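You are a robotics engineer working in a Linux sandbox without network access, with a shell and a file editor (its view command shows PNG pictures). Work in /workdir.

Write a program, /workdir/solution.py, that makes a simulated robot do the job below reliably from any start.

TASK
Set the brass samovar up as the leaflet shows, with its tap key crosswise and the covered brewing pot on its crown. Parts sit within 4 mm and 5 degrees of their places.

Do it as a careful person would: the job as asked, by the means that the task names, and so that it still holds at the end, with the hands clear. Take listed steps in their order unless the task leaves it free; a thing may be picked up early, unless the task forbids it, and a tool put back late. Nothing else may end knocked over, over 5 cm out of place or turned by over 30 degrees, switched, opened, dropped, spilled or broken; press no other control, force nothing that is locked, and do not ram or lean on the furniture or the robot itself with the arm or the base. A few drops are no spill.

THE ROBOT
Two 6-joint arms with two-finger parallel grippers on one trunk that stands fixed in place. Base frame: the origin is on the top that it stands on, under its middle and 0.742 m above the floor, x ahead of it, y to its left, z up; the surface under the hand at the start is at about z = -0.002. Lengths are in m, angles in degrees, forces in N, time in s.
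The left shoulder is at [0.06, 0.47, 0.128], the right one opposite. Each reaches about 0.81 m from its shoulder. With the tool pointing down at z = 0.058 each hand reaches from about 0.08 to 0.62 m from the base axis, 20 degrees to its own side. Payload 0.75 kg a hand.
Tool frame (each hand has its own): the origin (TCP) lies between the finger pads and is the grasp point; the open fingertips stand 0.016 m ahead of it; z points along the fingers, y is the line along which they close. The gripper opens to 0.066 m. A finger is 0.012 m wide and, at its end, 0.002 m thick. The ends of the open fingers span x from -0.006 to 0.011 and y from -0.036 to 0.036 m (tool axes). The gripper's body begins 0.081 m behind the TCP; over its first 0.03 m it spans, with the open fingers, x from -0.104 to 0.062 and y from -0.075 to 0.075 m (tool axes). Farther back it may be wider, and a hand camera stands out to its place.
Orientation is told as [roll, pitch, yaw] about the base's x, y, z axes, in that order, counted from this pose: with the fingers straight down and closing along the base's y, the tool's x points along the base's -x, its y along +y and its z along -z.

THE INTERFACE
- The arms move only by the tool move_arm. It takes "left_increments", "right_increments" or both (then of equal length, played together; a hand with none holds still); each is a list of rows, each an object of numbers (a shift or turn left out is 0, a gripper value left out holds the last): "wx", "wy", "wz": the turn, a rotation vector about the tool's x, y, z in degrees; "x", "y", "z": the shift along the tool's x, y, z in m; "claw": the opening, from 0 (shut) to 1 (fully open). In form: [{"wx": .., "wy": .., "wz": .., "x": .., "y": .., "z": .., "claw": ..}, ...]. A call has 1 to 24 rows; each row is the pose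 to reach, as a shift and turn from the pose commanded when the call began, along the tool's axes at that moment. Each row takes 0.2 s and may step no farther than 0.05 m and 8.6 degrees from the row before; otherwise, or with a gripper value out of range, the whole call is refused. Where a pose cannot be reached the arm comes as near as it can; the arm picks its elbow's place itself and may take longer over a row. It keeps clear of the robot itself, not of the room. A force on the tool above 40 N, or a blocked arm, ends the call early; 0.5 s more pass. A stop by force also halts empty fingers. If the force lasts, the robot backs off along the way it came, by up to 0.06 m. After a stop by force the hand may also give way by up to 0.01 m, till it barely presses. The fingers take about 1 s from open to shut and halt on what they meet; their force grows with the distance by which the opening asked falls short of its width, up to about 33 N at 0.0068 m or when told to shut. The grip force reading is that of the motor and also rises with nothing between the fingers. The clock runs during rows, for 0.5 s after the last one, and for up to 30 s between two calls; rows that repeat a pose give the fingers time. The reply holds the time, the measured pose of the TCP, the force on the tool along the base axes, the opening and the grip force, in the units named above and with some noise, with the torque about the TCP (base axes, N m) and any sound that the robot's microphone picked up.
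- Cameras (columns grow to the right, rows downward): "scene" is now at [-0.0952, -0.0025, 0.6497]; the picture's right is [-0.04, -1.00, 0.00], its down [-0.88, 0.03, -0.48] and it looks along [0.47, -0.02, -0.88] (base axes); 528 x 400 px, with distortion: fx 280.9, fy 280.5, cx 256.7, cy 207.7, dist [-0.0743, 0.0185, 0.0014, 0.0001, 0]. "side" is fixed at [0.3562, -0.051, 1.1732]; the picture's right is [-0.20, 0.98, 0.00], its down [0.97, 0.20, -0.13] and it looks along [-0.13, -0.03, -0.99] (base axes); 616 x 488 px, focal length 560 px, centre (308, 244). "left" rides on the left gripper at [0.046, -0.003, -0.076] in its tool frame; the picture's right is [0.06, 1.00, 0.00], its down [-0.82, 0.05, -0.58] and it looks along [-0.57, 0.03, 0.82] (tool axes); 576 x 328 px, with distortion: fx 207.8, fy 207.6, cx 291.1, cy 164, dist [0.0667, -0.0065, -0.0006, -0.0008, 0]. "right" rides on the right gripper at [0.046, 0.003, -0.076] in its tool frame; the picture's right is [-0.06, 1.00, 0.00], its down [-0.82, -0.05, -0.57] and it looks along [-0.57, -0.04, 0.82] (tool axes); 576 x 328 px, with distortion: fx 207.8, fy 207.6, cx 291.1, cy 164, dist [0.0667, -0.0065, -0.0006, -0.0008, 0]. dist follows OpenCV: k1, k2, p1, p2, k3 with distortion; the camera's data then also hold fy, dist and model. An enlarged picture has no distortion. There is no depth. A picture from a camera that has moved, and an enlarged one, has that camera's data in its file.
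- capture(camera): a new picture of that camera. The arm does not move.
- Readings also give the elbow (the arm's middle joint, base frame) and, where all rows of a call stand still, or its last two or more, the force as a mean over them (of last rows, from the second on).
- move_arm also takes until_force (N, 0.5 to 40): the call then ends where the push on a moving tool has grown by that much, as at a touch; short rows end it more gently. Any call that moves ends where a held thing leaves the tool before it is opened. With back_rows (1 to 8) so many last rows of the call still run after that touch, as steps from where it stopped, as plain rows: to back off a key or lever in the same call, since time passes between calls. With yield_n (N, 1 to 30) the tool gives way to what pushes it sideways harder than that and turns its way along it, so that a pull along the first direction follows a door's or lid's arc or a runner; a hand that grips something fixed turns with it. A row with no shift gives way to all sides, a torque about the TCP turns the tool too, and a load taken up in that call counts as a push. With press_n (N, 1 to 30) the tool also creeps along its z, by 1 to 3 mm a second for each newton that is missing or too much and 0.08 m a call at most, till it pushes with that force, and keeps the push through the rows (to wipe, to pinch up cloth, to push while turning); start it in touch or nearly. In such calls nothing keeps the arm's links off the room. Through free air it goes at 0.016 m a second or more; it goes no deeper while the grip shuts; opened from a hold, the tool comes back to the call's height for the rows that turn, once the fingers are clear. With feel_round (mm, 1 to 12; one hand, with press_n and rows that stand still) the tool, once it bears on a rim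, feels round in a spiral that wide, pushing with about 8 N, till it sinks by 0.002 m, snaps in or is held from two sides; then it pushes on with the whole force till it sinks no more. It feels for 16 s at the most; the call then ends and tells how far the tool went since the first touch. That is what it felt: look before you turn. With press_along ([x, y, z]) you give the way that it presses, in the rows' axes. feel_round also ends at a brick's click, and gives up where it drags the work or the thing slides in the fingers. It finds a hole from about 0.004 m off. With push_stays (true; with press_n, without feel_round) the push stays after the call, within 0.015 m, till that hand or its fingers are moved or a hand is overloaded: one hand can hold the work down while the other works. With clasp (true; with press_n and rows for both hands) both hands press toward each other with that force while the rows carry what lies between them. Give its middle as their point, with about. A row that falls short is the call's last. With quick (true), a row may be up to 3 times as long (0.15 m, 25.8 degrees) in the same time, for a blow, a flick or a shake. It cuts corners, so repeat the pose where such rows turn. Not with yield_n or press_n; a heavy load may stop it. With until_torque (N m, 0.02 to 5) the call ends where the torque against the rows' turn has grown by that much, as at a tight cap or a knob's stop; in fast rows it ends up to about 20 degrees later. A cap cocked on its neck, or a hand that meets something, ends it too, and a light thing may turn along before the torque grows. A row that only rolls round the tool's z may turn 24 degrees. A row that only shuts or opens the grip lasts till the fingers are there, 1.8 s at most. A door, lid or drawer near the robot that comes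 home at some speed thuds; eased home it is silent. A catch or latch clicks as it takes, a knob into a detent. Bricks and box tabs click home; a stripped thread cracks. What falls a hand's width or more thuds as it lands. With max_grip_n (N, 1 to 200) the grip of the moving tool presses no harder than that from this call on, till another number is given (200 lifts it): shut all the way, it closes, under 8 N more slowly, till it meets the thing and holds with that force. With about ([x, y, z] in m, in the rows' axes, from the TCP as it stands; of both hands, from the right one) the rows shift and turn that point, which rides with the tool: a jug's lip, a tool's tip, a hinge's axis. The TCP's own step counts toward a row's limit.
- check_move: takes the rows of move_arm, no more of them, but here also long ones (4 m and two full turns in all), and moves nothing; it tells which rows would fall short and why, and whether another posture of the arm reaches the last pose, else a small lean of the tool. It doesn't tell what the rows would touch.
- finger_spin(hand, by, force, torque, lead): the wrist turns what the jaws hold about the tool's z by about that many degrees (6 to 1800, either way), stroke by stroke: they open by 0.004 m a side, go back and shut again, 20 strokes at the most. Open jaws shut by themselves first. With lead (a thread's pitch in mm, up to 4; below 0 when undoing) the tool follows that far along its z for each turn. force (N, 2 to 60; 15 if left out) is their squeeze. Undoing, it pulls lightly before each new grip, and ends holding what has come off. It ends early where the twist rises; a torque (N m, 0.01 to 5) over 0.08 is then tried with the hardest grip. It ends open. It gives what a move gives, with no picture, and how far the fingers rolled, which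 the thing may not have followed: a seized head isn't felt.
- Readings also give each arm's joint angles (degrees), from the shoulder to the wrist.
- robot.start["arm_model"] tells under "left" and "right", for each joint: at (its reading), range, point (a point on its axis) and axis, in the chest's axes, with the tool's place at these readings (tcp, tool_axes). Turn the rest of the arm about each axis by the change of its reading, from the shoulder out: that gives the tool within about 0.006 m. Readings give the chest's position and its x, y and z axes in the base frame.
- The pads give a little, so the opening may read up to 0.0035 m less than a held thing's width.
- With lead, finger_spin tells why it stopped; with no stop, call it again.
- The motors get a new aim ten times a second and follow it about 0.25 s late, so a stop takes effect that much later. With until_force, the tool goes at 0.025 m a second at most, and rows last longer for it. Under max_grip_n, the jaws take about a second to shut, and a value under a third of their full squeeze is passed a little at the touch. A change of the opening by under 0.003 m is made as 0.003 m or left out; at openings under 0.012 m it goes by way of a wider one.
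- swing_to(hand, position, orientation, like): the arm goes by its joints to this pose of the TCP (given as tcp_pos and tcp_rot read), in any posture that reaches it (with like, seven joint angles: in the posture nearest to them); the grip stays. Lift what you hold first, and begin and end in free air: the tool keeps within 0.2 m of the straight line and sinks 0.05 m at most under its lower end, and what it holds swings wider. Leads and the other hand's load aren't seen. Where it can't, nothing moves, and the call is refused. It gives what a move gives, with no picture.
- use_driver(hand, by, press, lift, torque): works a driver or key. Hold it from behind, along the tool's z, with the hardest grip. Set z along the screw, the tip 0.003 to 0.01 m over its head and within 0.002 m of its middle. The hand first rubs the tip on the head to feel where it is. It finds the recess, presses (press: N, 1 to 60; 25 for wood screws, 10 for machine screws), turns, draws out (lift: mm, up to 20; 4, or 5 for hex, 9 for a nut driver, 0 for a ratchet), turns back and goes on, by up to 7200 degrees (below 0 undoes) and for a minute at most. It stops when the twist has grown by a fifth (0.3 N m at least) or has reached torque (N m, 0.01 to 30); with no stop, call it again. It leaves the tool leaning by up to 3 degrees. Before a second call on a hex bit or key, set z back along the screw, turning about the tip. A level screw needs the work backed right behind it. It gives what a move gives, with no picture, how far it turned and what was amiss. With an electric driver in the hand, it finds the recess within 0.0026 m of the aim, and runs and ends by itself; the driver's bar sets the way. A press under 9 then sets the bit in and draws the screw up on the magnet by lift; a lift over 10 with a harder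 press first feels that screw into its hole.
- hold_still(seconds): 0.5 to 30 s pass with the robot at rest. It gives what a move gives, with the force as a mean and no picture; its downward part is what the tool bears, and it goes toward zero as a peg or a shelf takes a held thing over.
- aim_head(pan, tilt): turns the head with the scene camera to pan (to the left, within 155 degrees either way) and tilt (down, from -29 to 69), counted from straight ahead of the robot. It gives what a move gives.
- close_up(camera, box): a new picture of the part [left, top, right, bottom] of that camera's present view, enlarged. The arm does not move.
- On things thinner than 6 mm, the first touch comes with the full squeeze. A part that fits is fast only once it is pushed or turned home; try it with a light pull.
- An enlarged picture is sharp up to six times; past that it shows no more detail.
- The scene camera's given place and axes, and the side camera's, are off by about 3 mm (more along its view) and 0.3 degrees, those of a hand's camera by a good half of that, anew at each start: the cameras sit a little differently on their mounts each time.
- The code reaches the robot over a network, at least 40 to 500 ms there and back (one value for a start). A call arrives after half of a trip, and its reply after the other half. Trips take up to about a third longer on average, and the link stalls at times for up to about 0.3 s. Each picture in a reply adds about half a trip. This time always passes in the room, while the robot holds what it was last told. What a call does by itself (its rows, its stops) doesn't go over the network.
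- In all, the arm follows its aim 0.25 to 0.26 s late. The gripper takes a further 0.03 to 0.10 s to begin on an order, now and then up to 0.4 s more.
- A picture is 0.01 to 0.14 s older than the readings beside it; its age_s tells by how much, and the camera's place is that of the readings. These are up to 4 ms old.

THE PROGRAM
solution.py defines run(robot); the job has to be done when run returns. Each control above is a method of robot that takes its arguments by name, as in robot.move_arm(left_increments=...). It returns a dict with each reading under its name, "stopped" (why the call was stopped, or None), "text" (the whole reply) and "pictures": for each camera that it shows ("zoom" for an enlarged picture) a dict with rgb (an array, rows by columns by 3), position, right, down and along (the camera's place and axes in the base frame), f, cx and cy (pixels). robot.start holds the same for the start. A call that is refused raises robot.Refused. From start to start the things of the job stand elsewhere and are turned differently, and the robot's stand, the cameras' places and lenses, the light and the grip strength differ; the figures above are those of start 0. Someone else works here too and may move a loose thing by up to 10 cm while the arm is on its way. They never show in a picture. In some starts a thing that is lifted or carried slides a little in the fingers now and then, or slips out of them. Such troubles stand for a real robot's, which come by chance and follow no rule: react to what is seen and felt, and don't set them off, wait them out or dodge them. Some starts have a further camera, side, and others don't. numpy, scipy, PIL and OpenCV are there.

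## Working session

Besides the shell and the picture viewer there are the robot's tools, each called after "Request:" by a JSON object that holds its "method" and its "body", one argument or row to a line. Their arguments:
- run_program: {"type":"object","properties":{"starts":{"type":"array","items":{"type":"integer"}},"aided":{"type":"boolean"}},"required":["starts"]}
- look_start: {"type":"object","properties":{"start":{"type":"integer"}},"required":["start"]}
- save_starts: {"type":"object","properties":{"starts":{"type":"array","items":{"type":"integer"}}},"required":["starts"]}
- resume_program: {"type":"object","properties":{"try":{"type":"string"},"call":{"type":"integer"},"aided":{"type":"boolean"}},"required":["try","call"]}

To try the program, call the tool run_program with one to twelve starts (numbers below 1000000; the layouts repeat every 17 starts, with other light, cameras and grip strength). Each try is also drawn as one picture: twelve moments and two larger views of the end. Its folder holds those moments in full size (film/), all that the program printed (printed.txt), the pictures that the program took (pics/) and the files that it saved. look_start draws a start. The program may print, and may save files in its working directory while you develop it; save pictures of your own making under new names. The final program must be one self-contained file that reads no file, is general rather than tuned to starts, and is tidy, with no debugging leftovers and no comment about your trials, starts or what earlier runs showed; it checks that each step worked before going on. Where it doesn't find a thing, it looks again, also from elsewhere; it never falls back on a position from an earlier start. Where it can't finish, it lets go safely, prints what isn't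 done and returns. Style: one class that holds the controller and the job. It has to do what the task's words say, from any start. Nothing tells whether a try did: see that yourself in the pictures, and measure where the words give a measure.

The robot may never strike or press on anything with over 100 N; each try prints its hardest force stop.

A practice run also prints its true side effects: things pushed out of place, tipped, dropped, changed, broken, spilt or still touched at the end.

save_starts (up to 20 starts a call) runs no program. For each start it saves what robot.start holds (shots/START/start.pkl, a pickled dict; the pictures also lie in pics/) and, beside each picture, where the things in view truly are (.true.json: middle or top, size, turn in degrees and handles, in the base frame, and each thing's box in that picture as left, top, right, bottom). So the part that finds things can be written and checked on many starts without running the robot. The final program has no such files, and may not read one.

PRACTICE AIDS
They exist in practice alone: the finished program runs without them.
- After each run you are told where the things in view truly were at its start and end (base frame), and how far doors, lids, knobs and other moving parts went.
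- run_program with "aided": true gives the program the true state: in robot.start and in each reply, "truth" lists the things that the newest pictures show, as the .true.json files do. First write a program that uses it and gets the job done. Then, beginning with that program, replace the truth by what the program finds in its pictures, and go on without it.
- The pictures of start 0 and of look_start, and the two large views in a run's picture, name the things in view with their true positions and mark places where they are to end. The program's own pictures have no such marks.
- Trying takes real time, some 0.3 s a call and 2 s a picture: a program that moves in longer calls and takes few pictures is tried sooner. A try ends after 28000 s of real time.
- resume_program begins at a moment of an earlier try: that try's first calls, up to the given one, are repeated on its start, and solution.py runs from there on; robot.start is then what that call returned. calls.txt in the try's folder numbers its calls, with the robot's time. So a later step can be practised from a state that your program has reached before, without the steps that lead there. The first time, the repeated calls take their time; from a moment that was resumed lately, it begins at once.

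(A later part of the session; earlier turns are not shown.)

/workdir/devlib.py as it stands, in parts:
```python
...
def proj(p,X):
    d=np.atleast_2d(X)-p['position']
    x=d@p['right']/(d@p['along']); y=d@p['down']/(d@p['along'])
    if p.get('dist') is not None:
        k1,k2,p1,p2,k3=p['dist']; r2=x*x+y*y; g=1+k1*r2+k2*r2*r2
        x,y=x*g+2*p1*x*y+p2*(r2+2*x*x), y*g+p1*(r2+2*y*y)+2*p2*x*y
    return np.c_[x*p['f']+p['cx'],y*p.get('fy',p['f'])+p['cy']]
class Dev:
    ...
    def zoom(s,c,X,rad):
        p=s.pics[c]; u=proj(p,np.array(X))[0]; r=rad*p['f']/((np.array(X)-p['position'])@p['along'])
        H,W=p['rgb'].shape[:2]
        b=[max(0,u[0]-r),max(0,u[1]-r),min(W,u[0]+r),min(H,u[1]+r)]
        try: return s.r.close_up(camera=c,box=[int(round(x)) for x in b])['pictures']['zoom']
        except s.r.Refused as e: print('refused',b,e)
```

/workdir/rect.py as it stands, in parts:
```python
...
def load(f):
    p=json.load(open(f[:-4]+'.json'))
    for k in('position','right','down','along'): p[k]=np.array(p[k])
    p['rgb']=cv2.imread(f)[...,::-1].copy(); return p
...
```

View /workdir/tmp/a.png

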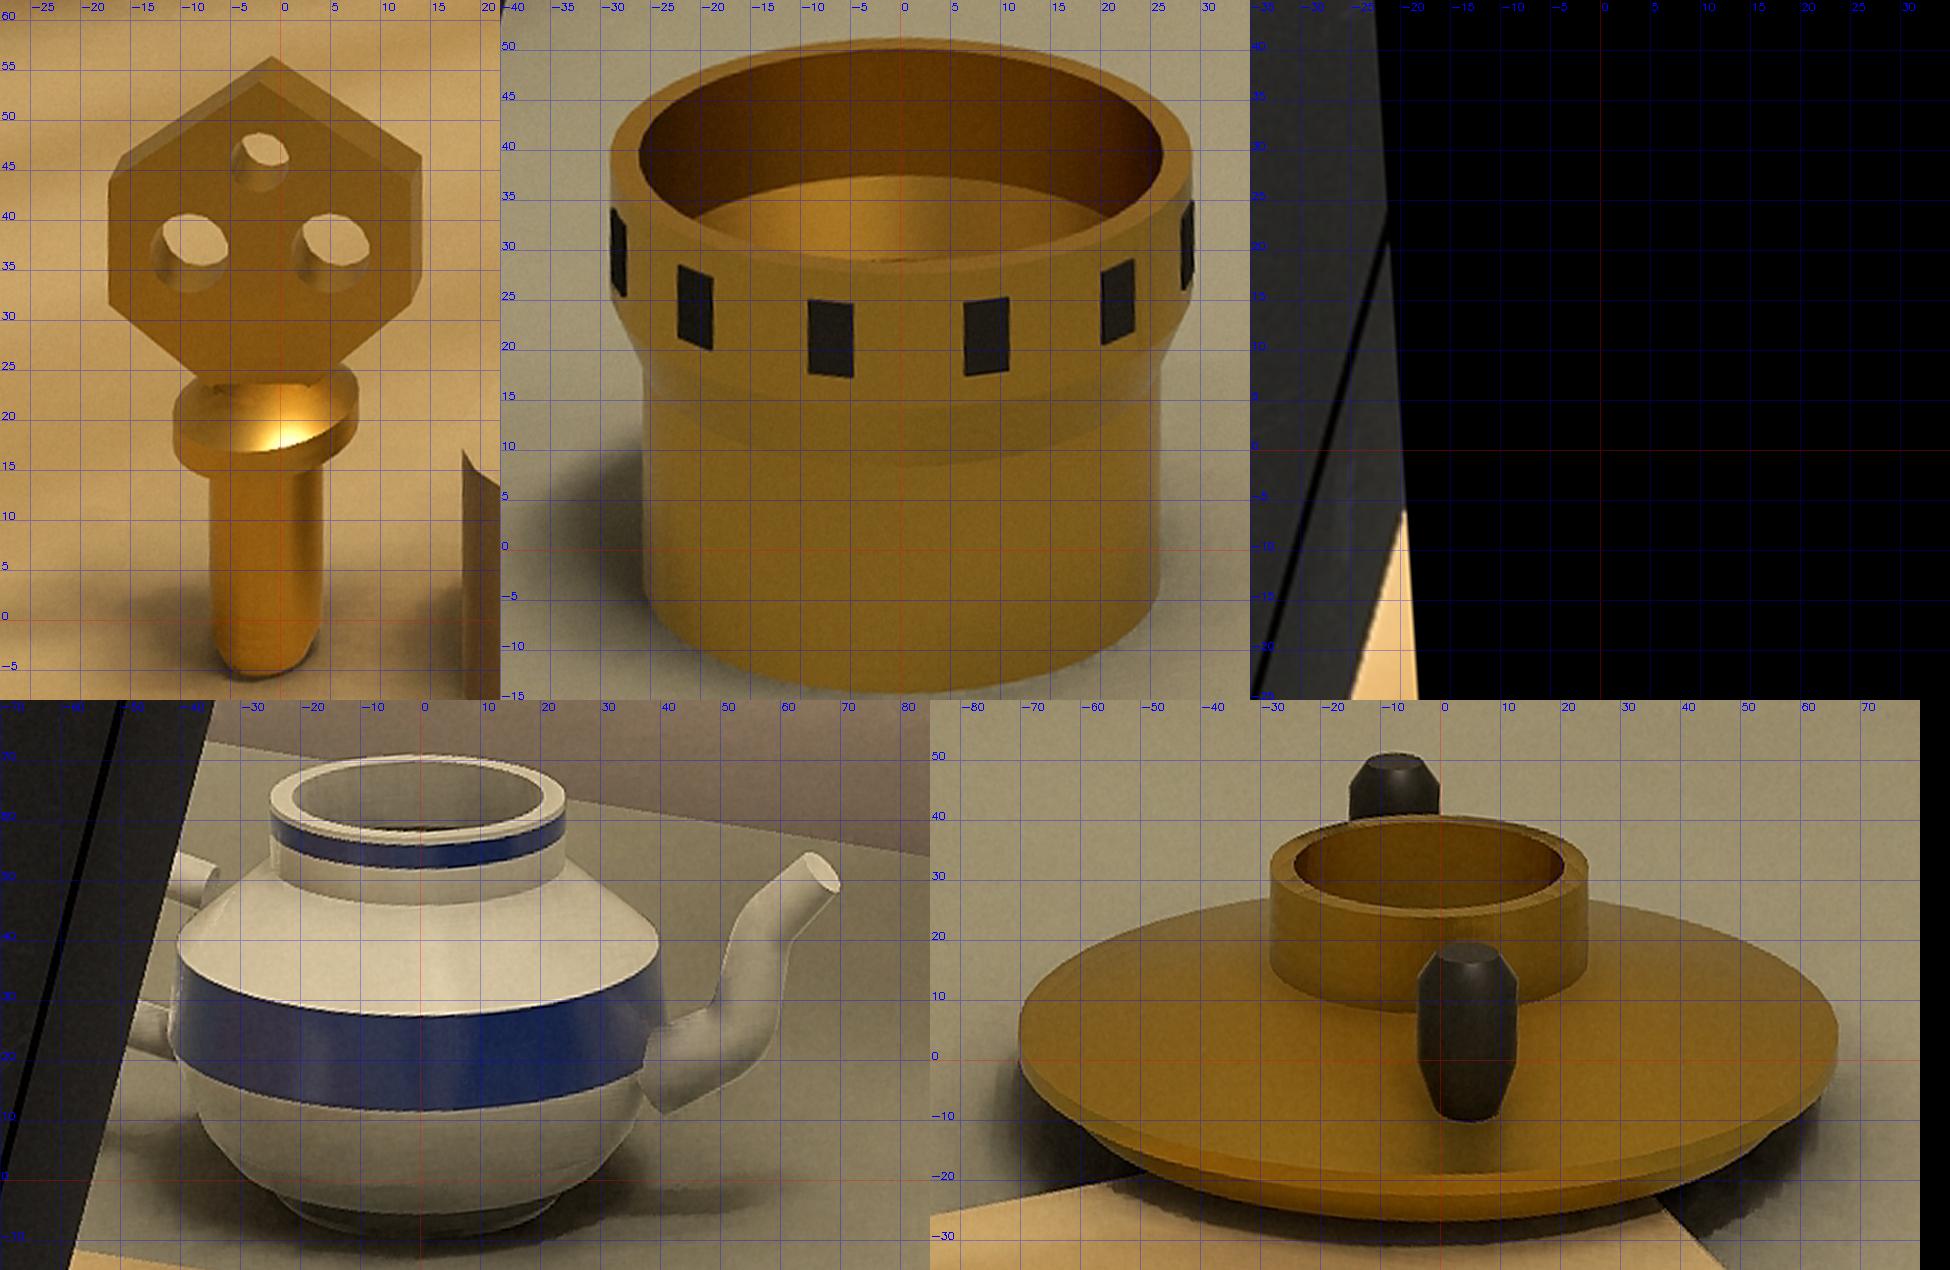

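View /workdir/tmp/b.png

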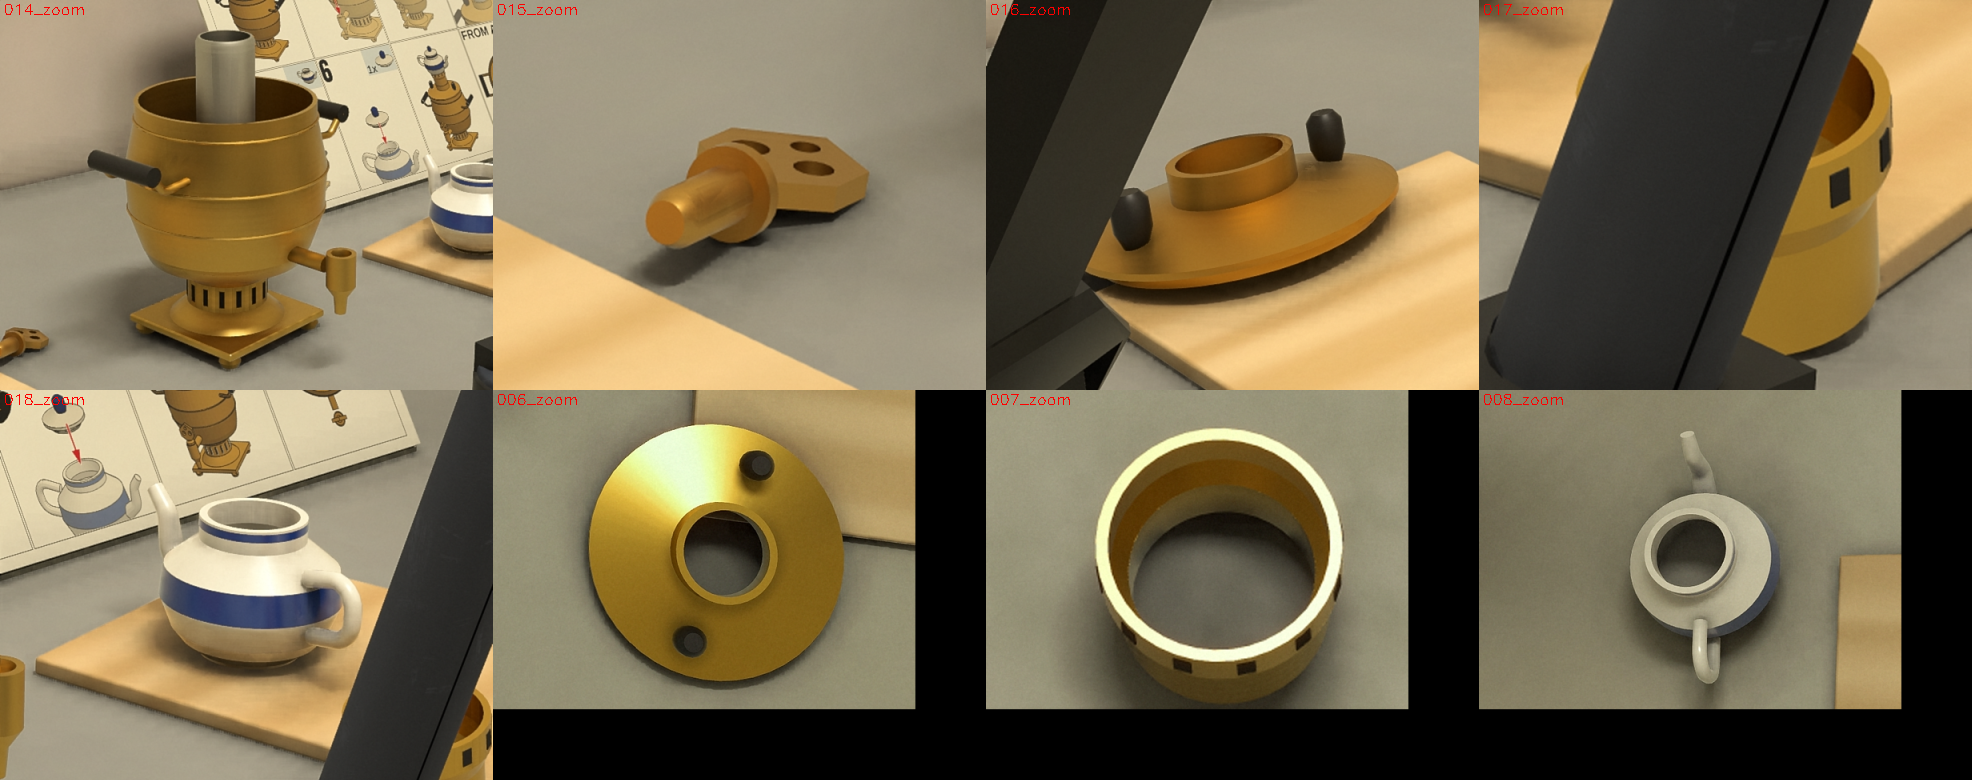

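```bash
mkdir -p /workdir/src && cd /workdir && cat > src/a_geom.py <<'E'
from types import SimpleNamespace

import cv2
import numpy as np
from scipy.spatial.transform import Rotation

MM = 1e-3
DEG = np.pi / 180
X, Y, Z = np.eye(3)


# ---------------------------------------------------------------- poses

def unit(v):
    v = np.asarray(v, float)
    return v / (np.linalg.norm(v, axis=-1, keepdims=True) + 1e-12)


def turn(vector):
    return cv2.Rodrigues(np.asarray(vector, float).reshape(3))[0]


def turn_of(R):
    return Rotation.from_matrix(R[:3, :3]).as_rotvec()


def pose(R=None, t=(0, 0, 0)):
    T = np.eye(4)
    if R is not None:
        T[:3, :3] = R
    T[:3, 3] = t
    return T


def inverse(T):
    return pose(T[:3, :3].T, -T[:3, :3].T @ T[:3, 3])


def carry(T, points):
    return np.asarray(points, float) @ T[:3, :3].T + T[:3, 3]


def nudged(T, step):
    """T shifted by step[:3] and turned about its own origin by step[3:6], along the outer axes."""
    return pose(turn(step[3:6]) @ T[:3, :3], T[:3, 3] + step[:3])


def gap(A, B):
    """The step that takes B to A."""
    return np.r_[A[:3, 3] - B[:3, 3], turn_of(A[:3, :3] @ B[:3, :3].T)]


def swing(a, b):
    """The least turn that takes direction a to direction b."""
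    a, b = unit(a), unit(b)
    axis = np.cross(a, b)
    if np.linalg.norm(axis) < 1e-9:
        axis = np.cross(a, X if abs(a[0]) < 0.9 else Y)
    return turn(unit(axis) * angle(a, b))


def angle(a, b):
    return float(np.arccos(np.clip(unit(a) @ unit(b), -1, 1)))


def heading(v):
    return float(np.arctan2(v[1], v[0]))


def wrap(a, period=2 * np.pi):
    return (a + period / 2) % period - period / 2


# ---------------------------------------------------------------- shapes

BRASS, WHITE, BLUE, BLACK, OTHER = range(5)


def lathe(profile, rings, colour, at=(0, 0, 0), axis=Z, step=2.0):
    """A turned piece. profile is [(r, z)] in mm, running up its outside; rings are the corners that show as lines."""
    F, at = swing(Z, axis), np.asarray(at, float)
    colours = colour if isinstance(colour, list) else [colour] * (len(profile) - 1)
    piece = SimpleNamespace(cones=[], blocks=[], edges=[], skin=[])
    for (r0, z0), (r1, z1), c in zip(profile, profile[1:], colours):
        z1 = z1 if abs(z1 - z0) > 0.02 else z0 + 0.02
        piece.cones.append(np.r_[at, F.ravel(), r0, z0, r1, z1, step])
        n = int(np.pi * (r0 + r1) * np.hypot(r1 - r0, z1 - z0) / (2.5 * step) ** 2) + 1
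        k = np.arange(n)
        u, a = 0.15 + 0.7 * (k + 0.5) / n, k * 2.39996
        out = np.c_[np.cos(a), np.sin(a), 0 * a]
        points = out * (r0 + u * (r1 - r0))[:, None] + np.outer(z0 + u * (z1 - z0), Z)
        normals = unit(out * (z1 - z0) - Z * (r1 - r0))
        piece.skin.append(np.c_[points @ F.T + at, normals @ F.T, np.full(n, c)])
    for ring in rings:
        r, z = profile[ring] if isinstance(ring, int) else ring
        a = np.linspace(0, 2 * np.pi, max(12, 4 * round(np.pi * round(r) / step / 2)), endpoint=False)
        points = np.c_[r * np.cos(a), r * np.sin(a), z + 0 * a]
        piece.edges.append(np.c_[points @ F.T + at, np.c_[-np.sin(a), np.cos(a), 0 * a] @ F.T])
    return piece


def rod(a, b, r, colour, rings=(), r_end=None, step=2.0):
    a, b = np.asarray(a, float), np.asarray(b, float)
    h = np.linalg.norm(b - a)
    return lathe([(0, 0), (r, 0), (r_end or r, h), (0, h)], rings, colour, a, b - a, step)


def plate(corners, half, colour, holes=(), step=2.0):
    """A convex plate. corners lie in its middle plane, anticlockwise about half, which leads to one face."""
    corners, half = np.asarray(corners, float), np.asarray(half, float)
    n, middle = unit(half), corners.mean(0)
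    piece = SimpleNamespace(cones=[], blocks=[], edges=[], skin=[])
    planes = [np.r_[s * n, s * n @ (middle + s * half)] for s in (1, -1)]
    lines = []
    for a, b in zip(corners, np.roll(corners, -1, 0)):
        out = unit(np.cross(b - a, n))
        planes.append(np.r_[out, out @ a])
        lines += [(a + half, b + half), (a - half, b - half), (a - half, a + half)]
        for u in (0.25, 0.5, 0.75):
            p = a + u * (b - a)
            piece.skin.append(np.r_[p, out, colour][None])
            piece.skin += [np.r_[p - out * step + s * half, s * n, colour][None] for s in (1, -1)]
    piece.blocks.append(np.array(planes))
    for a, b in lines:
        count = max(2, round(np.linalg.norm(b - a) / step))
        u = (np.arange(count) + 0.5) / count
        piece.edges.append(np.c_[a + np.outer(u, b - a), np.tile(unit(b - a), (count, 1))])
    for centre, r in holes:
        for s in (1, -1):
            piece.edges += lathe([(r, 0)], [0], colour, centre + s * half, n, step).edges
    return piece


def shape(*pieces):
    """Joins pieces. Lengths stay in mm at the nominal size."""
    def joined(field, width):
        rows = [np.atleast_2d(row) for piece in pieces for row in getattr(piece, field)]
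        return np.vstack(rows) if rows else np.zeros((0, width))

    cones, skin = joined("cones", 17), joined("skin", 7)
    r0, z0, r1, z1, step = cones[:, 12:].T
    counts = np.where(abs(z1 - z0) > 0.5, np.maximum(1, np.round(np.hypot(r1 - r0, z1 - z0) / step)), 0).astype(int)
    hull = np.vstack([joined("edges", 6)[:, :3], skin[:, :3]])
    middle = (hull.min(0) + hull.max(0)) / 2
    return SimpleNamespace(
        at=cones[:, :3], axes=cones[:, 3:12].reshape(-1, 3, 3), r0=r0, z0=z0, dr=r1 - r0, dz=z1 - z0,
        flank=np.repeat(np.arange(len(cones)), counts),
        flank_u=np.concatenate([(np.arange(n) + 0.5) / max(n, 1) for n in counts] + [[]]),
        blocks=[b for piece in pieces for b in piece.blocks], edges=joined("edges", 6), skin=skin, hull=hull,
        middle=middle, radius=np.linalg.norm(hull - middle, axis=1).max())


def hidden(form, points, eye, margin=0.8):
    """Which points the shape hides from the eye; all in the shape's own frame."""
    rays = eye - points
    length = np.linalg.norm(rays, axis=1)
    rays = rays / length[:, None]
    out = np.zeros(len(points), bool)
    if len(form.at):
        axes = form.axes.transpose(1, 2, 0).reshape(3, -1)
        o = (points @ axes).reshape(len(points), 3, -1) - np.einsum("ni,nij->jn", form.at, form.axes)
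        d = (rays @ axes).reshape(len(points), 3, -1)
        slope = form.dr / form.dz
        r, rd = form.r0 + slope * (o[:, 2] - form.z0), slope * d[:, 2]
        a = d[:, 0] ** 2 + d[:, 1] ** 2 - rd ** 2 + 1e-12
        b = o[:, 0] * d[:, 0] + o[:, 1] * d[:, 1] - r * rd
        square = b * b - a * (o[:, 0] ** 2 + o[:, 1] ** 2 - r * r)
        root = np.sqrt(np.maximum(square, 0))
        for t in ((-b - root) / a, (-b + root) / a):
            u = (o[:, 2] + t * d[:, 2] - form.z0) / form.dz
            out |= ((square > 0) & (t > margin) & (t < length[:, None]) & (u >= 0) & (u <= 1)).any(1)
    for planes in form.blocks:
        speed = rays @ planes[:, :3].T + 1e-12
        t = (planes[:, 3] - points @ planes[:, :3].T) / speed
        enter = np.maximum(np.where(speed < 0, t, -np.inf).max(1), margin / 4)
        out |= enter < np.minimum(np.where(speed > 0, t, np.inf).min(1), length)
    return out


def outline(form, eye):
    """Points and directions of the shape's lines as seen from the eye, and where to test whether they show."""
    i, u = form.flank, form.flank_u
    e = np.einsum("ni,nij->nj", eye - form.at[i], form.axes[i])
    cos = (form.r0[i] + form.dr[i] / form.dz[i] * (e[:, 2] - form.z0[i])) / (np.hypot(e[:, 0], e[:, 1]) + 1e-9)
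    keep = np.tile((abs(cos) < 0.97) & (form.dz[i] > 0), 2)
    half = np.arccos(np.clip(cos, -1, 1))
    a = (np.tile(np.arctan2(e[:, 1], e[:, 0]), 2) + np.r_[half, -half])[keep]
    i, u = np.tile(i, 2)[keep], np.tile(u, 2)[keep]
    out = form.axes[i, :, 0] * np.cos(a)[:, None] + form.axes[i, :, 1] * np.sin(a)[:, None]
    up, dr, dz = form.axes[i, :, 2], form.dr[i, None], form.dz[i, None]
    points = form.at[i] + out * (form.r0[i, None] + u[:, None] * dr) + up * (form.z0[i, None] + u[:, None] * dz)
    return (np.vstack([form.edges[:, :3], points]), np.vstack([form.edges[:, 3:], unit(out * dr + up * dz)]),
            np.vstack([form.edges[:, :3], points + 0.1 * unit(out * dz - up * dr)]))
E
cat > src/c_vision.py <<'E'

# ---------------------------------------------------------------- pictures

def make_view(picture):
    """A picture as an ideal pinhole view; T is the camera's pose."""
    rgb = np.ascontiguousarray(picture["rgb"])
    f, cx, cy = picture["f"], picture["cx"] - 0.5, picture["cy"] - 0.5
    fy = picture.get("fy") or f
    if picture.get("dist") is not None:
        K = np.array([[f, 0, cx], [0, fy, cy], [0, 0, 1]])
        maps = cv2.initUndistortRectifyMap(K, np.asarray(picture["dist"], float), None, K, rgb.shape[1::-1], cv2.CV_32FC1)
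        rgb = cv2.remap(rgb, *maps, cv2.INTER_CUBIC, borderMode=cv2.BORDER_REPLICATE)
    u, _, vt = np.linalg.svd(np.c_[picture["right"], picture["down"], picture["along"]])
    log = np.log(cv2.GaussianBlur(rgb.astype(np.float32), (0, 0), 0.8) + 20)
    return SimpleNamespace(T=pose(u @ vt, picture["position"]), f=np.array([f, fy]), c=np.array([cx, cy]), rgb=rgb,
                           log=log, size=np.array(rgb.shape[1::-1]), cache={})


def project(view, points):
    p = carry(inverse(view.T), points)
    return p[..., :2] / np.maximum(p[..., 2:], 1e-4) * view.f + view.c


def inside(view, pixels, margin=2):
    return ((pixels >= margin) & (pixels <= view.size - 1 - margin)).all(-1)


def sight_ray(view, pixel):
    return view.T[:3, :3] @ unit(np.r_[(np.asarray(pixel) - view.c) / view.f, 1])


def shown_lines(view, form, T, size, screens=(), most=500):
    """The shape's lines that show in the view: their points in space, pixels and unit normals in the picture."""
    k = size * MM
    points, tangents, probes = outline(form, carry(inverse(T), view.T[:3, 3]) / k)
    keep = np.flatnonzero(inside(view, project(view, carry(T, points * k))))
    if len(keep) > 2 * most:
        keep = keep[np.linspace(0, len(keep) - 1, 2 * most).astype(int)]
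    for other, at in [(form, T), *screens]:
        back = inverse(at)
        keep = keep[~hidden(other, carry(back @ T, probes[keep] * k) / k, carry(back, view.T[:3, 3]) / k)]
    world, tangents = carry(T, points[keep] * k), tangents[keep] @ T[:3, :3].T
    keep = abs((tangents * unit(world - view.T[:3, 3])).sum(1)) < 0.94
    world, tangents = world[keep], tangents[keep]
    pixels = project(view, world)
    along = unit(project(view, world + 1e-4 * tangents) - pixels)
    return world, pixels, np.c_[-along[:, 1], along[:, 0]]


def find_edges(view, pixels, normals, reach):
    """For each line point, the signed distance to the likeliest edge of its direction, and that edge's clearness."""
    n = int(np.ceil(reach)) + 2
    steps = np.arange(-n, n + 1, dtype=np.float32)
    along = np.c_[normals[:, 1], -normals[:, 0]]
    strips = []
    for side in (-2, -1, 0, 1, 2):
        at = (pixels + side * along)[:, None] + steps[:, None] * normals[:, None]
        strips.append(cv2.remap(view.log, at.astype(np.float32), None, cv2.INTER_LINEAR, borderMode=cv2.BORDER_REPLICATE))
    strip = sum(strips) / 5
    across = np.linalg.norm(strip[:, 2:] - strip[:, :-2], axis=2) / 2
    lengthwise = np.linalg.norm(strips[4] + strips[3] - strips[1] - strips[0], axis=2)[:, 1:-1] / 6
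    before, here, after = across[:, :-2], across[:, 1:-1], across[:, 2:]
    peak = (here >= before) & (here > after) & (lengthwise[:, 1:-1] < 0.45 * here)
    offset = steps[2:-2] + 0.5 * (before - after) / np.minimum(before + after - 2 * here, -1e-9) * peak
    clear = peak * here ** 2 / (here ** 2 + 0.03 ** 2)
    best = (clear * np.exp(-2 * (offset / reach) ** 2)).argmax(1)
    rows = np.arange(len(pixels))
    return offset[rows, best], clear[rows, best]


def pixel_slopes(view, world, normals):
    """How far each line point's picture moves along its normal when the point moves in space."""
    p = carry(inverse(view.T), world)
    n = normals * view.f / p[:, 2:]
    return np.c_[n, -(n * p[:, :2]).sum(1) / p[:, 2]] @ view.T[:3, :3].T


def fit(views, form, T, size, spread, screens=(), reach=8, prior=None):
    """Fits the shape's lines to the views' edges. spread is the expected error of the shift, turn and size."""
    prior, size0 = T if prior is None else prior, size
    stiffness = np.diag(1 / np.asarray(spread, float) ** 2)
    information = np.zeros((7, 7))
    for r in [*np.repeat(np.geomspace(reach, 2, 5), 2), 2, 2]:
        information, pull = np.zeros((7, 7)), np.zeros(7)
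        for view in views:
            world, pixels, normals = shown_lines(view, form, T, size, screens)
            if len(world) < 8:
                continue
            offset, clear = find_edges(view, pixels, normals, r)
            slope, arm = pixel_slopes(view, world, normals), world - T[:3, 3]
            J = np.c_[slope, np.cross(arm, slope), (slope * arm).sum(1) / size]
            w = clear / (1 + (offset / (0.4 * r)) ** 2) ** 2 / (0.4 * r) ** 2 * min(1, 120 / len(world))
            information += J.T @ (J * w[:, None])
            pull += J.T @ (offset * w)
        step = np.linalg.solve(information + stiffness, pull + stiffness @ np.r_[gap(prior, T), size0 - size])
        T, size = nudged(T, step), size + step[6]
    return SimpleNamespace(T=T, size=size, information=information, **support(views, form, T, size, screens))


def support(views, form, T, size, screens=()):
    """match: the share of the shape's lines that lie on an edge. lines: how many points of them are in view."""
    hits = []
    for view in views:
        _, pixels, normals = shown_lines(view, form, T, size, screens)
        if len(pixels):
            offset, clear = find_edges(view, pixels, normals, 2.5)
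            hits.append(np.minimum(2 * clear, 1) * np.exp(-(offset / 1.6) ** 4))
    hits = np.concatenate(hits + [[]])
    return dict(match=float(hits.mean()) if len(hits) else 0.0, lines=len(hits))
E
cat > parm.py <<'E'
# parametric shapes for offline refinement
exec(open('/workdir/src/a_geom.py').read()); exec(open('/workdir/src/c_vision.py').read())
P0=dict(
samovar=dict(ri=62.5,ro=66,zr=178,z1=164,r1=66.8,z2=126,r2=74,z3=94,r3=73,z4=62,r4=58,ci=19,co=21.2,ct=19.8,zc=223,tap=107,zt=80,to=10.7,ti=6.8,zb=53,zs=34,hx=100.5,hz=154,hr=6.5,hl=28.5,hy=24.5,hz0=143,hx1=90,sr=2.6,b=51,zb0=7,zb1=12,pz=70,pr=5.5,zf=66,rf=52),
key=dict(r0=4,z1=4,r1=5.7,z2=21,rc=9,z3=24,r4=5,z4=27,w=15,za=35,zb=47,wb=5,zc=26,t=2.5,hx=7,hz=39.5,hr=3.8,gz=48.5,gr=2.9),
lid=dict(rs=61,z1=6,R=68,z2=9,z3=20,ro=26.5,z4=35,ri=22.8,kx=48,k0=13,kr0=5.5,k1=21,kr=8,k2=32,kr3=4.5,k3=37),
crown=dict(r0=26,z1=22,z2=28,ro=29,ri=26,z3=28,r4=23,z4=22),
pot=dict(rf=24,zf=5,r1=33,z1=12,r2=41.5,z2=25,r3=40,z3=41,rn=24.6,zn=55,zb0=60,zb1=64,ri=21,zi=55,s0x=38,s0z=21,s1x=53,s1z=26,s2x=57,s2z=43,s3x=68,s3z=53,sr0=7,sr1=6,sr2=5,sr3=4,h0x=-33,h0z=51,h1x=-55,h1z=55,h2x=-65,h2z=48,h3x=-67,h3z=36,h4x=-58,h4z=23,h5x=-40,h5z=21,hr=4),
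cover=dict(r0=16,r1=19.5,z1=4,z2=7,R=25.3,z3=10,z4=14,kr0=5.5,k1=18,kr=7,k2=27,kr3=3.5),
)
def make(name,d):
    p=SimpleNamespace(**d)
    if name=='samovar':
        pcs=[lathe([(0,12),(43,12),(31,20),(31,42),(p.r4,p.z4),(p.r3,p.z3),(p.r2,p.z2),(p.r1,p.z1),(p.ro,p.z1+.6),(p.ro,p.zr),(p.ri,p.zr),(p.ri,p.z1),(70,126),(p.rf,p.zf),(0,p.zf)],[5,6,7,9,10],BRASS,step=4),
          lathe([(p.co,p.zf),(p.co,p.zc),(p.ct,226),(p.ci,226),(p.ci,p.zf)],[2,3],OTHER,step=2.5),
          lathe([(0,p.zs),(4,p.zs),(5,47),(p.to,p.zb),(p.to,p.zt),(p.ti,p.zt),(p.ti,58),(0,58)],[4,5],BRASS,at=(0,-p.tap,0),step=1.5),
          rod((0,-60,p.pz),(0,-p.tap+14,p.pz),p.pr,BRASS,step=3),
          plate([(-p.b,-p.b,(p.zb0+p.zb1)/2),(p.b,-p.b,(p.zb0+p.zb1)/2),(p.b,p.b,(p.zb0+p.zb1)/2),(-p.b,p.b,(p.zb0+p.zb1)/2)],(0,0,(p.zb1-p.zb0)/2),BRASS,step=6)]
        for s in(1,-1):
            pcs.append(rod((s*p.hx,-p.hl,p.hz),(s*p.hx,p.hl,p.hz),p.hr,BLACK,(1,2),step=2.5))
            for y in(p.hy,-p.hy): pcs.append(rod((s*66,y,p.hz0),(s*p.hx1,y,p.hz0),p.sr,BRASS,step=4))
        return shape(*pcs)
    if name=='key':
        return shape(lathe([(0,0),(p.r0,0),(p.r1,p.z1),(p.r1,p.z2),(p.rc,p.z2),(p.rc,p.z3),(p.r4,p.z4),(0,p.z4)],[1,4,5],BRASS,step=1.2),
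          plate([(-p.wb,0,p.zc),(p.wb,0,p.zc),(p.w,0,p.za),(p.w,0,p.zb),(0,0,58),(-p.w,0,p.zb),(-p.w,0,p.za)],(0,-p.t,0),BRASS,[((p.hx,0,p.hz),p.hr),((-p.hx,0,p.hz),p.hr),((0,0,p.gz),p.gr)],step=1.5))
    if name=='lid':
        pcs=[lathe([(p.rs-3,p.z1),(p.rs-3,0),(p.rs,0),(p.rs,p.z1),(p.R,p.z1),(p.R,p.z2),(p.ro,p.z3),(p.ro,p.z4),(p.ri,p.z4),(p.ri,p.z3-3),(p.rs-3,p.z1)],[2,4,5,6,7,8,9],BRASS,step=3)]
        for s in(1,-1): pcs.append(lathe([(p.kr0,p.k0),(p.kr,p.k1),(p.kr,p.k2),(p.kr3,p.k3),(0,p.k3)],[0,1,2,3],BLACK,at=(s*p.kx,0,0),step=2))
        return shape(*pcs)
    if name=='crown':
        return shape(lathe([(p.r4,0),(p.r0,0),(p.r0,p.z1),(p.ro,p.z2),(p.ro,42),(p.ri,42),(p.ri,p.z3),(p.r4,p.z4),(p.r4,0)],[0,1,3,4,5,6,7],BRASS))
    if name=='pot':
        pcs=[lathe([(0,0),(p.rf,0),(p.rf,p.zf),(p.r1,p.z1),(p.r2,p.z2),(p.r3,p.z3),(p.rn,p.zn),(p.rn,p.zb0),(p.rn,p.zb1),(p.rn,66),(p.ri,66),(p.ri,p.zi),(37,40),(30,12),(0,8)],[1,4,5,6,7,8,9,10,11],[WHITE]*4+[BLUE,WHITE,WHITE,BLUE,WHITE,WHITE]+[OTHER]*4,step=2.5)]
        for i in range(3): pcs.append(rod((d[f's{i}x'],0,d[f's{i}z']),(d[f's{i+1}x'],0,d[f's{i+1}z']),d[f'sr{i}'],WHITE,(2,) if i==2 else (),d[f'sr{i+1}']))
        for i in range(5): pcs.append(rod((d[f'h{i}x'],0,d[f'h{i}z']),(d[f'h{i+1}x'],0,d[f'h{i+1}z']),p.hr,WHITE))
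        return shape(*pcs)
    if name=='cover':
        return shape(lathe([(0,0),(p.r0,0),(p.r1,p.z1),(p.r1,p.z2),(p.R,p.z2),(p.R,p.z3),(p.kr0,p.z4),(p.kr,p.k1),(p.kr,p.k2),(p.kr3,30),(0,30)],[1,4,5,6,8,9],[WHITE]*6+[BLUE]*4,step=1.5))
import json
def loadview(f):
    p=json.load(open(f[:-4]+'.json')); p['rgb']=cv2.imread(f)[...,::-1].copy(); v=make_view(p); v.file=f; return v
def draw(view,items,k=1):
    im=cv2.resize(view.rgb[...,::-1],None,fx=k,fy=k,interpolation=cv2.INTER_CUBIC)
    for form,T,size,*scr in items:
        _,px,n=shown_lines(view,form,T,size,*scr)
        if not len(px): continue
        off,cl=find_edges(view,px,n,2.5)
        for u,o,c in zip(px,off,cl):
            cv2.circle(im,tuple(int(x) for x in ((u+.5)*k-.5)*16),int(16*1.0),(0,255,0) if c>.3 and abs(o)<1.5 else (255,0,255),-1,cv2.LINE_AA,4)
    return im
def tile(ims,cols,out,w=None):
    if w: ims=[cv2.resize(i,None,fx=w/i.shape[1],fy=w/i.shape[1],interpolation=cv2.INTER_AREA) for i in ims]
    h=max(i.shape[0] for i in ims); w=max(i.shape[1] for i in ims); o=[]
    for i in ims:
        c=np.zeros((h,w,3),np.uint8); c[:i.shape[0],:i.shape[1]]=i; o.append(c)
    while len(o)%cols: o.append(o[0]*0)
    cv2.imwrite(out,np.vstack([np.hstack(o[r:r+cols]) for r in range(0,len(o),cols)]))
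NAMES={'brass charcoal samovar':'samovar','brass tap key':'key','samovar ring lid':'lid','samovar crown':'crown','small brewing pot':'pot','brewing pot cover':'cover','samovar leaflet':'leaflet','samovar lid board':'lidboard','teapot board':'potboard'}
def truth(start):
    out={}
    import glob
    for f in glob.glob(f'/workdir/shots/{start%17}/pics/*.true.json')+glob.glob(f'/workdir/shots/{start%17+17}/pics/*.true.json'):
        for t in json.load(open(f))['things']: out.setdefault(NAMES[t['name']],t)
    return out
def true_size(tr): return (tr['samovar']['size'][0]/.214+tr['samovar']['size'][2]/.226+tr['lid']['size'][0]/.136+tr['pot']['size'][0]/.144)/4
def true_pose(name,t,s):
    R=turn(Z*t['yaw']*DEG); c=np.array(t['centre'],float)
    mid={'samovar':(0,-22,113),'key':(0,0,29),'lid':(0,0,18.5),'crown':(0,0,21),'pot':(0,0,33),'cover':(0,0,15)}[name]
    return pose(R,c-R@np.array(mid)*s*MM)
E
cat > exp2.py <<'E'
def run(robot):
    d=Dev(robot)
    r=d.swing('left',[0.2,0.55,0.35],[0,0,0])
    r=d.swing('right',[0.2,-0.55,0.35],[0,0,0])
    import json
    log=[];n=2
    for c in('scene','side'):
        r=robot.capture(camera=c); d.pics[c]=r['pictures'][c]; n+=1
        for t in r['truth']:
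            if 'board' in t['name'] or 'leaflet' in t['name'] or t['tilt']>0: continue
            if d.zoom(c,t['centre'],max(t['size'])*0.6) is not None:
                n+=1; log.append((n,t))
    json.dump(log,open('log.json','w'))
E
cat devlib.py exp2.py > solution.py
python3 -c "
import pickle
for s in range(17):
    d=pickle.load(open(f'shots/{s}/start.pkl','rb')); print(s,d['pictures']['side']['position'],end='; ')
"
```

```text
0 [ 0.3562 -0.051   1.1732]; 1 [-0.2939  0.6093  0.4653]; 2 [-0.2649  0.7139  0.4808]; 3 [0.5528 0.3017 1.5686]; 4 [-0.2396  0.3106  0.9764]; 5 [-0.353   0.6544  0.6194]; 6 [0.4364 0.1824 1.4993]; 7 [0.2871 0.0074 1.1675]; 8 [-0.191   0.6492  0.5625]; 9 [-0.4678  0.6767  0.569 ]; 10 [ 0.4533 -0.0449  1.1451]; 11 [-0.1482 -0.1563  1.5115]; 12 [-0.3749  0.6383  0.5217]; 13 [-0.2374 -0.1555  1.4496]; 14 [0.4108 0.1171 1.1475]; 15 [-0.1922 -0.3769  0.9105]; 16 [-0.1552  0.7224  0.4012]; 
```

Request:
{"method": "run_program", "body": {
  "starts": [2,9,16,8],
  "aided": true
}}

```text
start 2: the program ran to its end; ended at 6 s after 16 calls; force stops 0; side effects: none; picture: runs/005_start2/film.png
truly, at the start (base frame, m): brass charcoal samovar middle [0.336, -0.067, 0.106], turned -105.0 degrees; brass tap key middle [0.271, 0.216, 0.03], turned -74.0 degrees; samovar ring lid middle [0.407, 0.296, 0.019], turned -177.0 degrees; samovar crown middle [0.162, -0.092, 0.012], turned 176.0 degrees; small brewing pot middle [0.259, -0.415, 0.034], turned 75.0 degrees; brewing pot cover middle [0.266, -0.259, 0.015], turned -131.0 degrees; teapot board middle [0.236, -0.322, -0.005], turned -111.0 degrees; samovar lid board middle [0.366, 0.23, 0.008], turned -124.0 degrees; samovar leaflet middle [0.507, -0.442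, 0.124], turned -97.0 degrees
truly, at the end (base frame, m): brass charcoal samovar middle [0.336, -0.067, 0.106], turned -105.0 degrees; brass tap key middle [0.271, 0.216, 0.03], turned -74.0 degrees; samovar ring lid middle [0.407, 0.296, 0.019], turned -177.0 degrees; samovar crown middle [0.162, -0.092, 0.012], turned 176.0 degrees; small brewing pot middle [0.259, -0.415, 0.034], turned 75.0 degrees; brewing pot cover middle [0.266, -0.259, 0.015], turned -131.0 degrees; samovar leaflet middle [0.507, -0.442, 0.124], turned -97.0 degrees; teapot board middle [0.236, -0.322, -0.005], turned -111.0 degrees

start 9: the program ran to its end; ended at 13 s after 16 calls; force stops 0; side effects: none; picture: runs/005_start9/film.png
truly, at the start (base frame, m): brass charcoal samovar middle [0.224, 0.024, 0.102], turned -92.0 degrees; brass tap key middle [0.397, 0.12, 0.023], turned 141.0 degrees; samovar ring lid middle [0.355, 0.362, 0.022], turned -131.0 degrees; samovar crown middle [0.197, -0.381, 0.024], turned -85.0 degrees; small brewing pot middle [0.166, -0.236, 0.036], turned 78.0 degrees; brewing pot cover middle [0.371, -0.201, 0.01], turned -45.0 degrees; samovar lid board middle [0.297, 0.35, 0.011], turned -112.0 degrees; teapot board middle [0.247, -0.292, 0.0], turned -66.0 degrees; samovar leaflet middle [0.538, -0.285, 0.129], turned -87.0 degrees
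truly, at the end (base frame, m): brass charcoal samovar middle [0.224, 0.024, 0.102], turned -92.0 degrees; brass tap key middle [0.397, 0.12, 0.023], turned 141.0 degrees; samovar ring lid middle [0.355, 0.362, 0.022], turned -131.0 degrees; samovar crown middle [0.197, -0.381, 0.024], turned -85.0 degrees; small brewing pot middle [0.166, -0.236, 0.036], turned 78.0 degrees; brewing pot cover middle [0.371, -0.201, 0.01], turned -45.0 degrees; samovar lid board middle [0.297, 0.35, 0.011], turned -112.0 degrees; teapot board middle [0.247, -0.292, 0.0], turned -66.0 degrees

start 16: the program ran to its end; ended at 12 s after 16 calls; force stops 0; side effects: none; picture: runs/005_start16/film.png
truly, at the start (base frame, m): brass charcoal samovar middle [0.334, 0.009, 0.099], turned -114.0 degrees; brass tap key middle [0.25, 0.251, 0.021], turned -109.0 degrees; samovar ring lid middle [0.472, 0.23, 0.019], turned -107.0 degrees; samovar crown middle [0.193, -0.162, 0.022], turned 3.0 degrees; small brewing pot middle [0.329, -0.263, 0.033], turned 163.0 degrees; brewing pot cover middle [0.163, 0.016, 0.008], turned 70.0 degrees; samovar lid board middle [0.422, 0.284, 0.009], turned -92.0 degrees; teapot board middle [0.257, -0.269, -0.002], turned -108.0 degrees; samovar leaflet middle [0.542, -0.276, 0.126], turned -95.0 degrees
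truly, at the end (base frame, m): brass charcoal samovar middle [0.334, 0.009, 0.099], turned -114.0 degrees; brass tap key middle [0.25, 0.251, 0.021], turned -109.0 degrees; samovar ring lid middle [0.472, 0.23, 0.019], turned -107.0 degrees; samovar crown middle [0.193, -0.162, 0.022], turned 3.0 degrees; small brewing pot middle [0.329, -0.263, 0.033], turned 163.0 degrees; brewing pot cover middle [0.163, 0.016, 0.008], turned 70.0 degrees

start 8: the program ran to its end; ended at 13 s after 14 calls; force stops 0; side effects: none; picture: runs/005_start8/film.png
truly, at the start (base frame, m): brass charcoal samovar middle [0.305, -0.046, 0.107], turned -110.0 degrees; brass tap key middle [0.129, 0.173, 0.027], turned 173.0 degrees; samovar ring lid middle [0.362, 0.251, 0.026], turned -12.0 degrees; samovar crown middle [0.098, -0.13, 0.02], turned 65.0 degrees; small brewing pot middle [0.336, -0.437, 0.036], turned -92.0 degrees; brewing pot cover middle [0.383, -0.273, 0.023], turned 32.0 degrees; teapot board middle [0.286, -0.332, 0.004], turned -87.0 degrees; samovar lid board middle [0.317, 0.304, 0.016], turned -83.0 degrees; samovar leaflet middle [0.544, -0.344, 0.133], turned -95.0 degrees
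truly, at the end (base frame, m): brass charcoal samovar middle [0.305, -0.046, 0.107], turned -110.0 degrees; brass tap key middle [0.129, 0.173, 0.027], turned 173.0 degrees; samovar ring lid middle [0.362, 0.251, 0.026], turned -12.0 degrees; samovar crown middle [0.098, -0.13, 0.02], turned 65.0 degrees; small brewing pot middle [0.336, -0.437, 0.036], turned -92.0 degrees; brewing pot cover middle [0.383, -0.273, 0.023], turned 32.0 degrees; teapot board middle [0.286, -0.332, 0.004], turned -87.0 degrees; samovar lid board middle [0.317, 0.304, 0.016], turned -83.0 degrees
```

```bash
cd /workdir && cat >> src/c_vision.py <<'E'


def reduced(view, factor):
    """The same view with fewer pixels."""
    if factor > 0.9:
        return view
    key = ("reduced", round(factor, 2))
    if key not in view.cache:
        size = np.maximum(np.round(view.size * key[1]).astype(int), 8)
        k = size / view.size
        rgb = cv2.resize(view.rgb, tuple(size), interpolation=cv2.INTER_AREA)
        log = np.log(cv2.GaussianBlur(rgb.astype(np.float32), (0, 0), 0.6) + 20)
        view.cache[key] = SimpleNamespace(f=view.f * k, c=(view.c + 0.5) * k - 0.5, rgb=rgb, log=log, size=size, cache={})
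    view.cache[key].T = view.T
    return view.cache[key]


def edge_maps(view):
    """For eight directions, how well an edge of that direction fits at each pixel, above what its surroundings give."""
    if "edges" not in view.cache:
        gx, gy = (cv2.Sobel(view.log, cv2.CV_32F, *order, scale=0.125) for order in ((1, 0), (0, 1)))
        xx, yy, xy = (gx * gx).sum(2), (gy * gy).sum(2), (gx * gy).sum(2)
        energy, twice = np.hypot(xx - yy, 2 * xy), np.arctan2(2 * xy, xx - yy)
        clear = energy / (energy + 0.03 ** 2 + 0.3 * cv2.dilate(energy, np.ones((3, 3))))
        maps = []
        for k in range(8):
            fits = cv2.GaussianBlur(clear * np.exp(4 * (np.cos(twice - k * np.pi / 4) - 1)), (0, 0), 0.7)
            fits = (fits + cv2.dilate(fits, np.ones((3, 3)))) / 2
            maps.append(fits - 0.5 * cv2.blur(fits, (15, 15)))
        view.cache["edges"] = np.float32(maps)
    return view.cache["edges"]


def slide(maps, layers, pixels, reach):
    """The mean of maps[layer] over the pixels, for each shift of all of them by up to reach."""
    _, h, w = maps.shape
    total = np.zeros((2 * reach + 1, 2 * reach + 1), np.float32)
    for layer, (x, y) in zip(layers, np.round(pixels).astype(int) - reach):
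        x0, y0 = max(x, 0), max(y, 0)
        part = maps[layer, y0:max(y + 2 * reach + 1, 0), x0:max(x + 2 * reach + 1, 0)]
        total[y0 - y:y0 - y + part.shape[0], x0 - x:x0 - x + part.shape[1]] += part
    return total / max(len(pixels), 1)


def best_shift(view, form, T, size, within, screens=(), width=50):
    """Slides the shape's picture over the view. Gives the best score and the pose that goes with that shift."""
    middle = carry(T, form.middle * size * MM)
    depth = carry(inverse(view.T), middle)[2]
    if depth < 0.03:
        return -1.0, T
    small = reduced(view, 2 ** (np.round(2 * np.log2(width * depth / (form.radius * size * MM * view.f[0]))) / 2))
    _, pixels, normals = shown_lines(small, form, T, size, screens, most=150)
    if len(pixels) < 12:
        return -1.0, T
    reach = int(np.clip(within * small.f[0] / depth, 2, 120))
    layers = np.round(np.arctan2(normals[:, 1], normals[:, 0]) * 8 / np.pi).astype(int) % 8
    scores = slide(edge_maps(small), layers, pixels, reach)
    row, column = np.unravel_index(scores.argmax(), scores.shape)
    shift = view.T[:3, :2] @ ((np.array([column, row]) - reach) / small.f) * depth
    return float(scores.max()), nudged(T, np.r_[shift, 0, 0, 0])
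E
cat > refine.py <<'E'
from parm import *
import sys,glob,pickle,os,time
data={}
for run in glob.glob('runs/005_*'):
    st=int(run.split('start')[1]); s=true_size(truth(st))
    for n,t in json.load(open(run+'/log.json')):
        data.setdefault(NAMES[t['name']],[]).append((f'{run}/pics/{n:03d}_zoom.png',t,s))
tr=truth(21); s=true_size(tr)
for i,n in enumerate(['samovar','key','lid','crown','pot','cover']):
    if n!='lid':
        for k in(4,13): data[n].append((f'runs/004_start21/pics/{k+i:03d}_zoom.png',tr[n],s))
P=pickle.load(open('P.pkl','rb')) if os.path.exists('P.pkl') else {}
for name in sys.argv[1:]:
    d=dict(P0[name]); keys=list(d); form=make(name,d); obs=[]
    sp=np.array([.01,.01,.002,.005,.005,.05,.003])
    for f,t,s in data[name]:
        v=loadview(f); T=true_pose(name,t,s)
        sc,T=best_shift(v,form,T,s,0.015)
        r=fit([v],form,T,s,sp,reach=8)
        print(f,round(sc,2),round(r.match,2))
        if r.match>0.25: obs.append([v,r.T,s,T,s])
    x0=np.array([d[k] for k in keys],float); x=x0.copy()
    for reach in [12,12,9,9,7,7,5,5,4,3,3,2,2,2]:
        d=dict(zip(keys,x)); form=make(name,d)
        pert=[make(name,{**d,k:d[k]+1e-6}) for k in keys]
        N=len(keys)+7*len(obs); H=np.zeros((N,N)); g=np.zeros(N)
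        for j,(v,T,s,Tp,s0) in enumerate(obs):
            k=s*MM; eye=carry(inverse(T),v.T[:3,3])/k
            pts,tan,pr=outline(form,eye)
            D=[]
            for fo in pert:
                q=outline(fo,eye)[0]; D.append((q-pts)/1e-6 if q.shape==pts.shape else 0*pts)
            D=np.array(D); D[np.abs(D)>20]=0
            w=carry(T,pts*k); tw=tan@T[:3,:3].T; px=project(v,w)
            keep=~hidden(form,pr,eye)&inside(v,px)&(abs((tw*unit(w-v.T[:3,3])).sum(1))<.94)
            w,tw,px,D=w[keep],tw[keep],px[keep],D[:,keep]
            al=unit(project(v,w+1e-4*tw)-px); nr=np.c_[-al[:,1],al[:,0]]
            off,cl=find_edges(v,px,nr,reach); sl=pixel_slopes(v,w,nr); arm=w-T[:3,3]
            J=np.zeros((len(w),N)); J[:,:len(keys)]=np.einsum('pni,ni->np',D,sl@T[:3,:3])*k
            a=len(keys)+7*j
            J[:,a:a+7]=np.c_[sl,np.cross(arm,sl),(sl*arm).sum(1)/s]
            wt=cl/(1+(off/(.4*reach))**2)**2/(.4*reach)**2*.3
            H+=J.T@(J*wt[:,None]); g+=J.T@(off*wt)
            H[a:a+7,a:a+7]+=np.diag(1/sp**2); g[a:a+7]+=np.r_[gap(Tp,T),s0-s]/sp**2
        H[:len(keys),:len(keys)]+=np.eye(len(keys))/1.5**2; g[:len(keys)]+=(x0-x)/1.5**2
        st=np.linalg.solve(H,g); x+=st[:len(keys)]
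        for j,o in enumerate(obs):
            a=len(keys)+7*j; o[1]=nudged(o[1],st[a:a+6]); o[2]+=st[a+6]
    sd=np.sqrt(np.diag(np.linalg.inv(H)))
    print(name,' '.join(f'{k}={v:.2f}({e:.1f})' for k,v,e in zip(keys,x,sd)))
    P[name]=dict(zip(keys,x)); form=make(name,P[name])
    print([round(support([o[0]],form,o[1],o[2])['match'],2) for o in obs],[round(o[2]/o[4],4) for o in obs])
    tile([draw(o[0],[(form,o[1],o[2])]) for o in obs[-6:]],3,f'tmp/r_{name}.png')
pickle.dump(P,open('P.pkl','wb'))
E
time python3 refine.py samovar key lid crown pot cover | grep -v runs/
```

```text
Traceback (most recent call last):
  File "/workdir/refine.py", line 17, in <module>
    v=loadview(f); T=true_pose(name,t,s)
  File "/workdir/parm.py", line 41, in loadview
    p=json.load(open(f[:-4]+'.json')); p['rgb']=cv2.imread(f)[...,::-1].copy(); v=make_view(p); v.file=f; return v
                ~~~~^^^^^^^^^^^^^^^^
FileNotFoundError: [Errno 2] No such file or directory: 'runs/005_start9/pics/004_zoom.json'

real	0m0.616s
user	0m0.684s
sys	0m0.077s
```

```bash
cd /workdir && ls runs/005_start9/pics | tr '\n' ' '; cat runs/005_start9/calls.txt | tr '\n' ';'; cat runs/005_start9/log.json | head -c 300; du -sh runs; df -h . | tail -1
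```

```text
000_left.json 000_left.png 000_right.json 000_right.png 000_scene.json 000_scene.png 000_side.json 000_side.png 004_scene.json 004_scene.png 005_zoom.json 005_zoom.png 006_zoom.json 006_zoom.png 007_zoom.json 007_zoom.png 008_zoom.json 008_zoom.png 009_zoom.json 009_zoom.png 010_zoom.json 010_zoom.png 011_side.json 011_side.png 012_zoom.json 012_zoom.png 013_zoom.json 013_zoom.png 014_zoom.json 014_zoom.png 016_zoom.json 016_zoom.png 017_zoom.json 017_zoom.png 018_zoom.json 018_zoom.png 1 2.5 s swing_to;2 5.3 s swing_to;3 5.6 s capture;4 6.2 s close_up;5 6.7 s close_up;6 7.2 s close_up;7 7.8 s close_up;8 8.3 s close_up;9 8.8 s close_up;10 9.3 s capture;11 10.0 s close_up;12 10.5 s close_up;13 11.0 s close_up;14 11.5 s close_up;15 12.0 s close_up;16 12.6 s close_up;[[4, {"name": "brass charcoal samovar", "centre": [0.224, 0.024, 0.102], "size": [0.2, 0.181, 0.211], "yaw": -92.0, "tilt": 0, "foot_top_z": [-0.004, 0.207]}], [5, {"name": "brass tap key", "centre": [0.397, 0.12, 0.023], "size": [0.028, 0.017, 0.054], "yaw": 141.0, "tilt": 0, "foot_top_z": [-0.004,92M	runs
/dev/vda        252G  1.6G   80G   2% /
```

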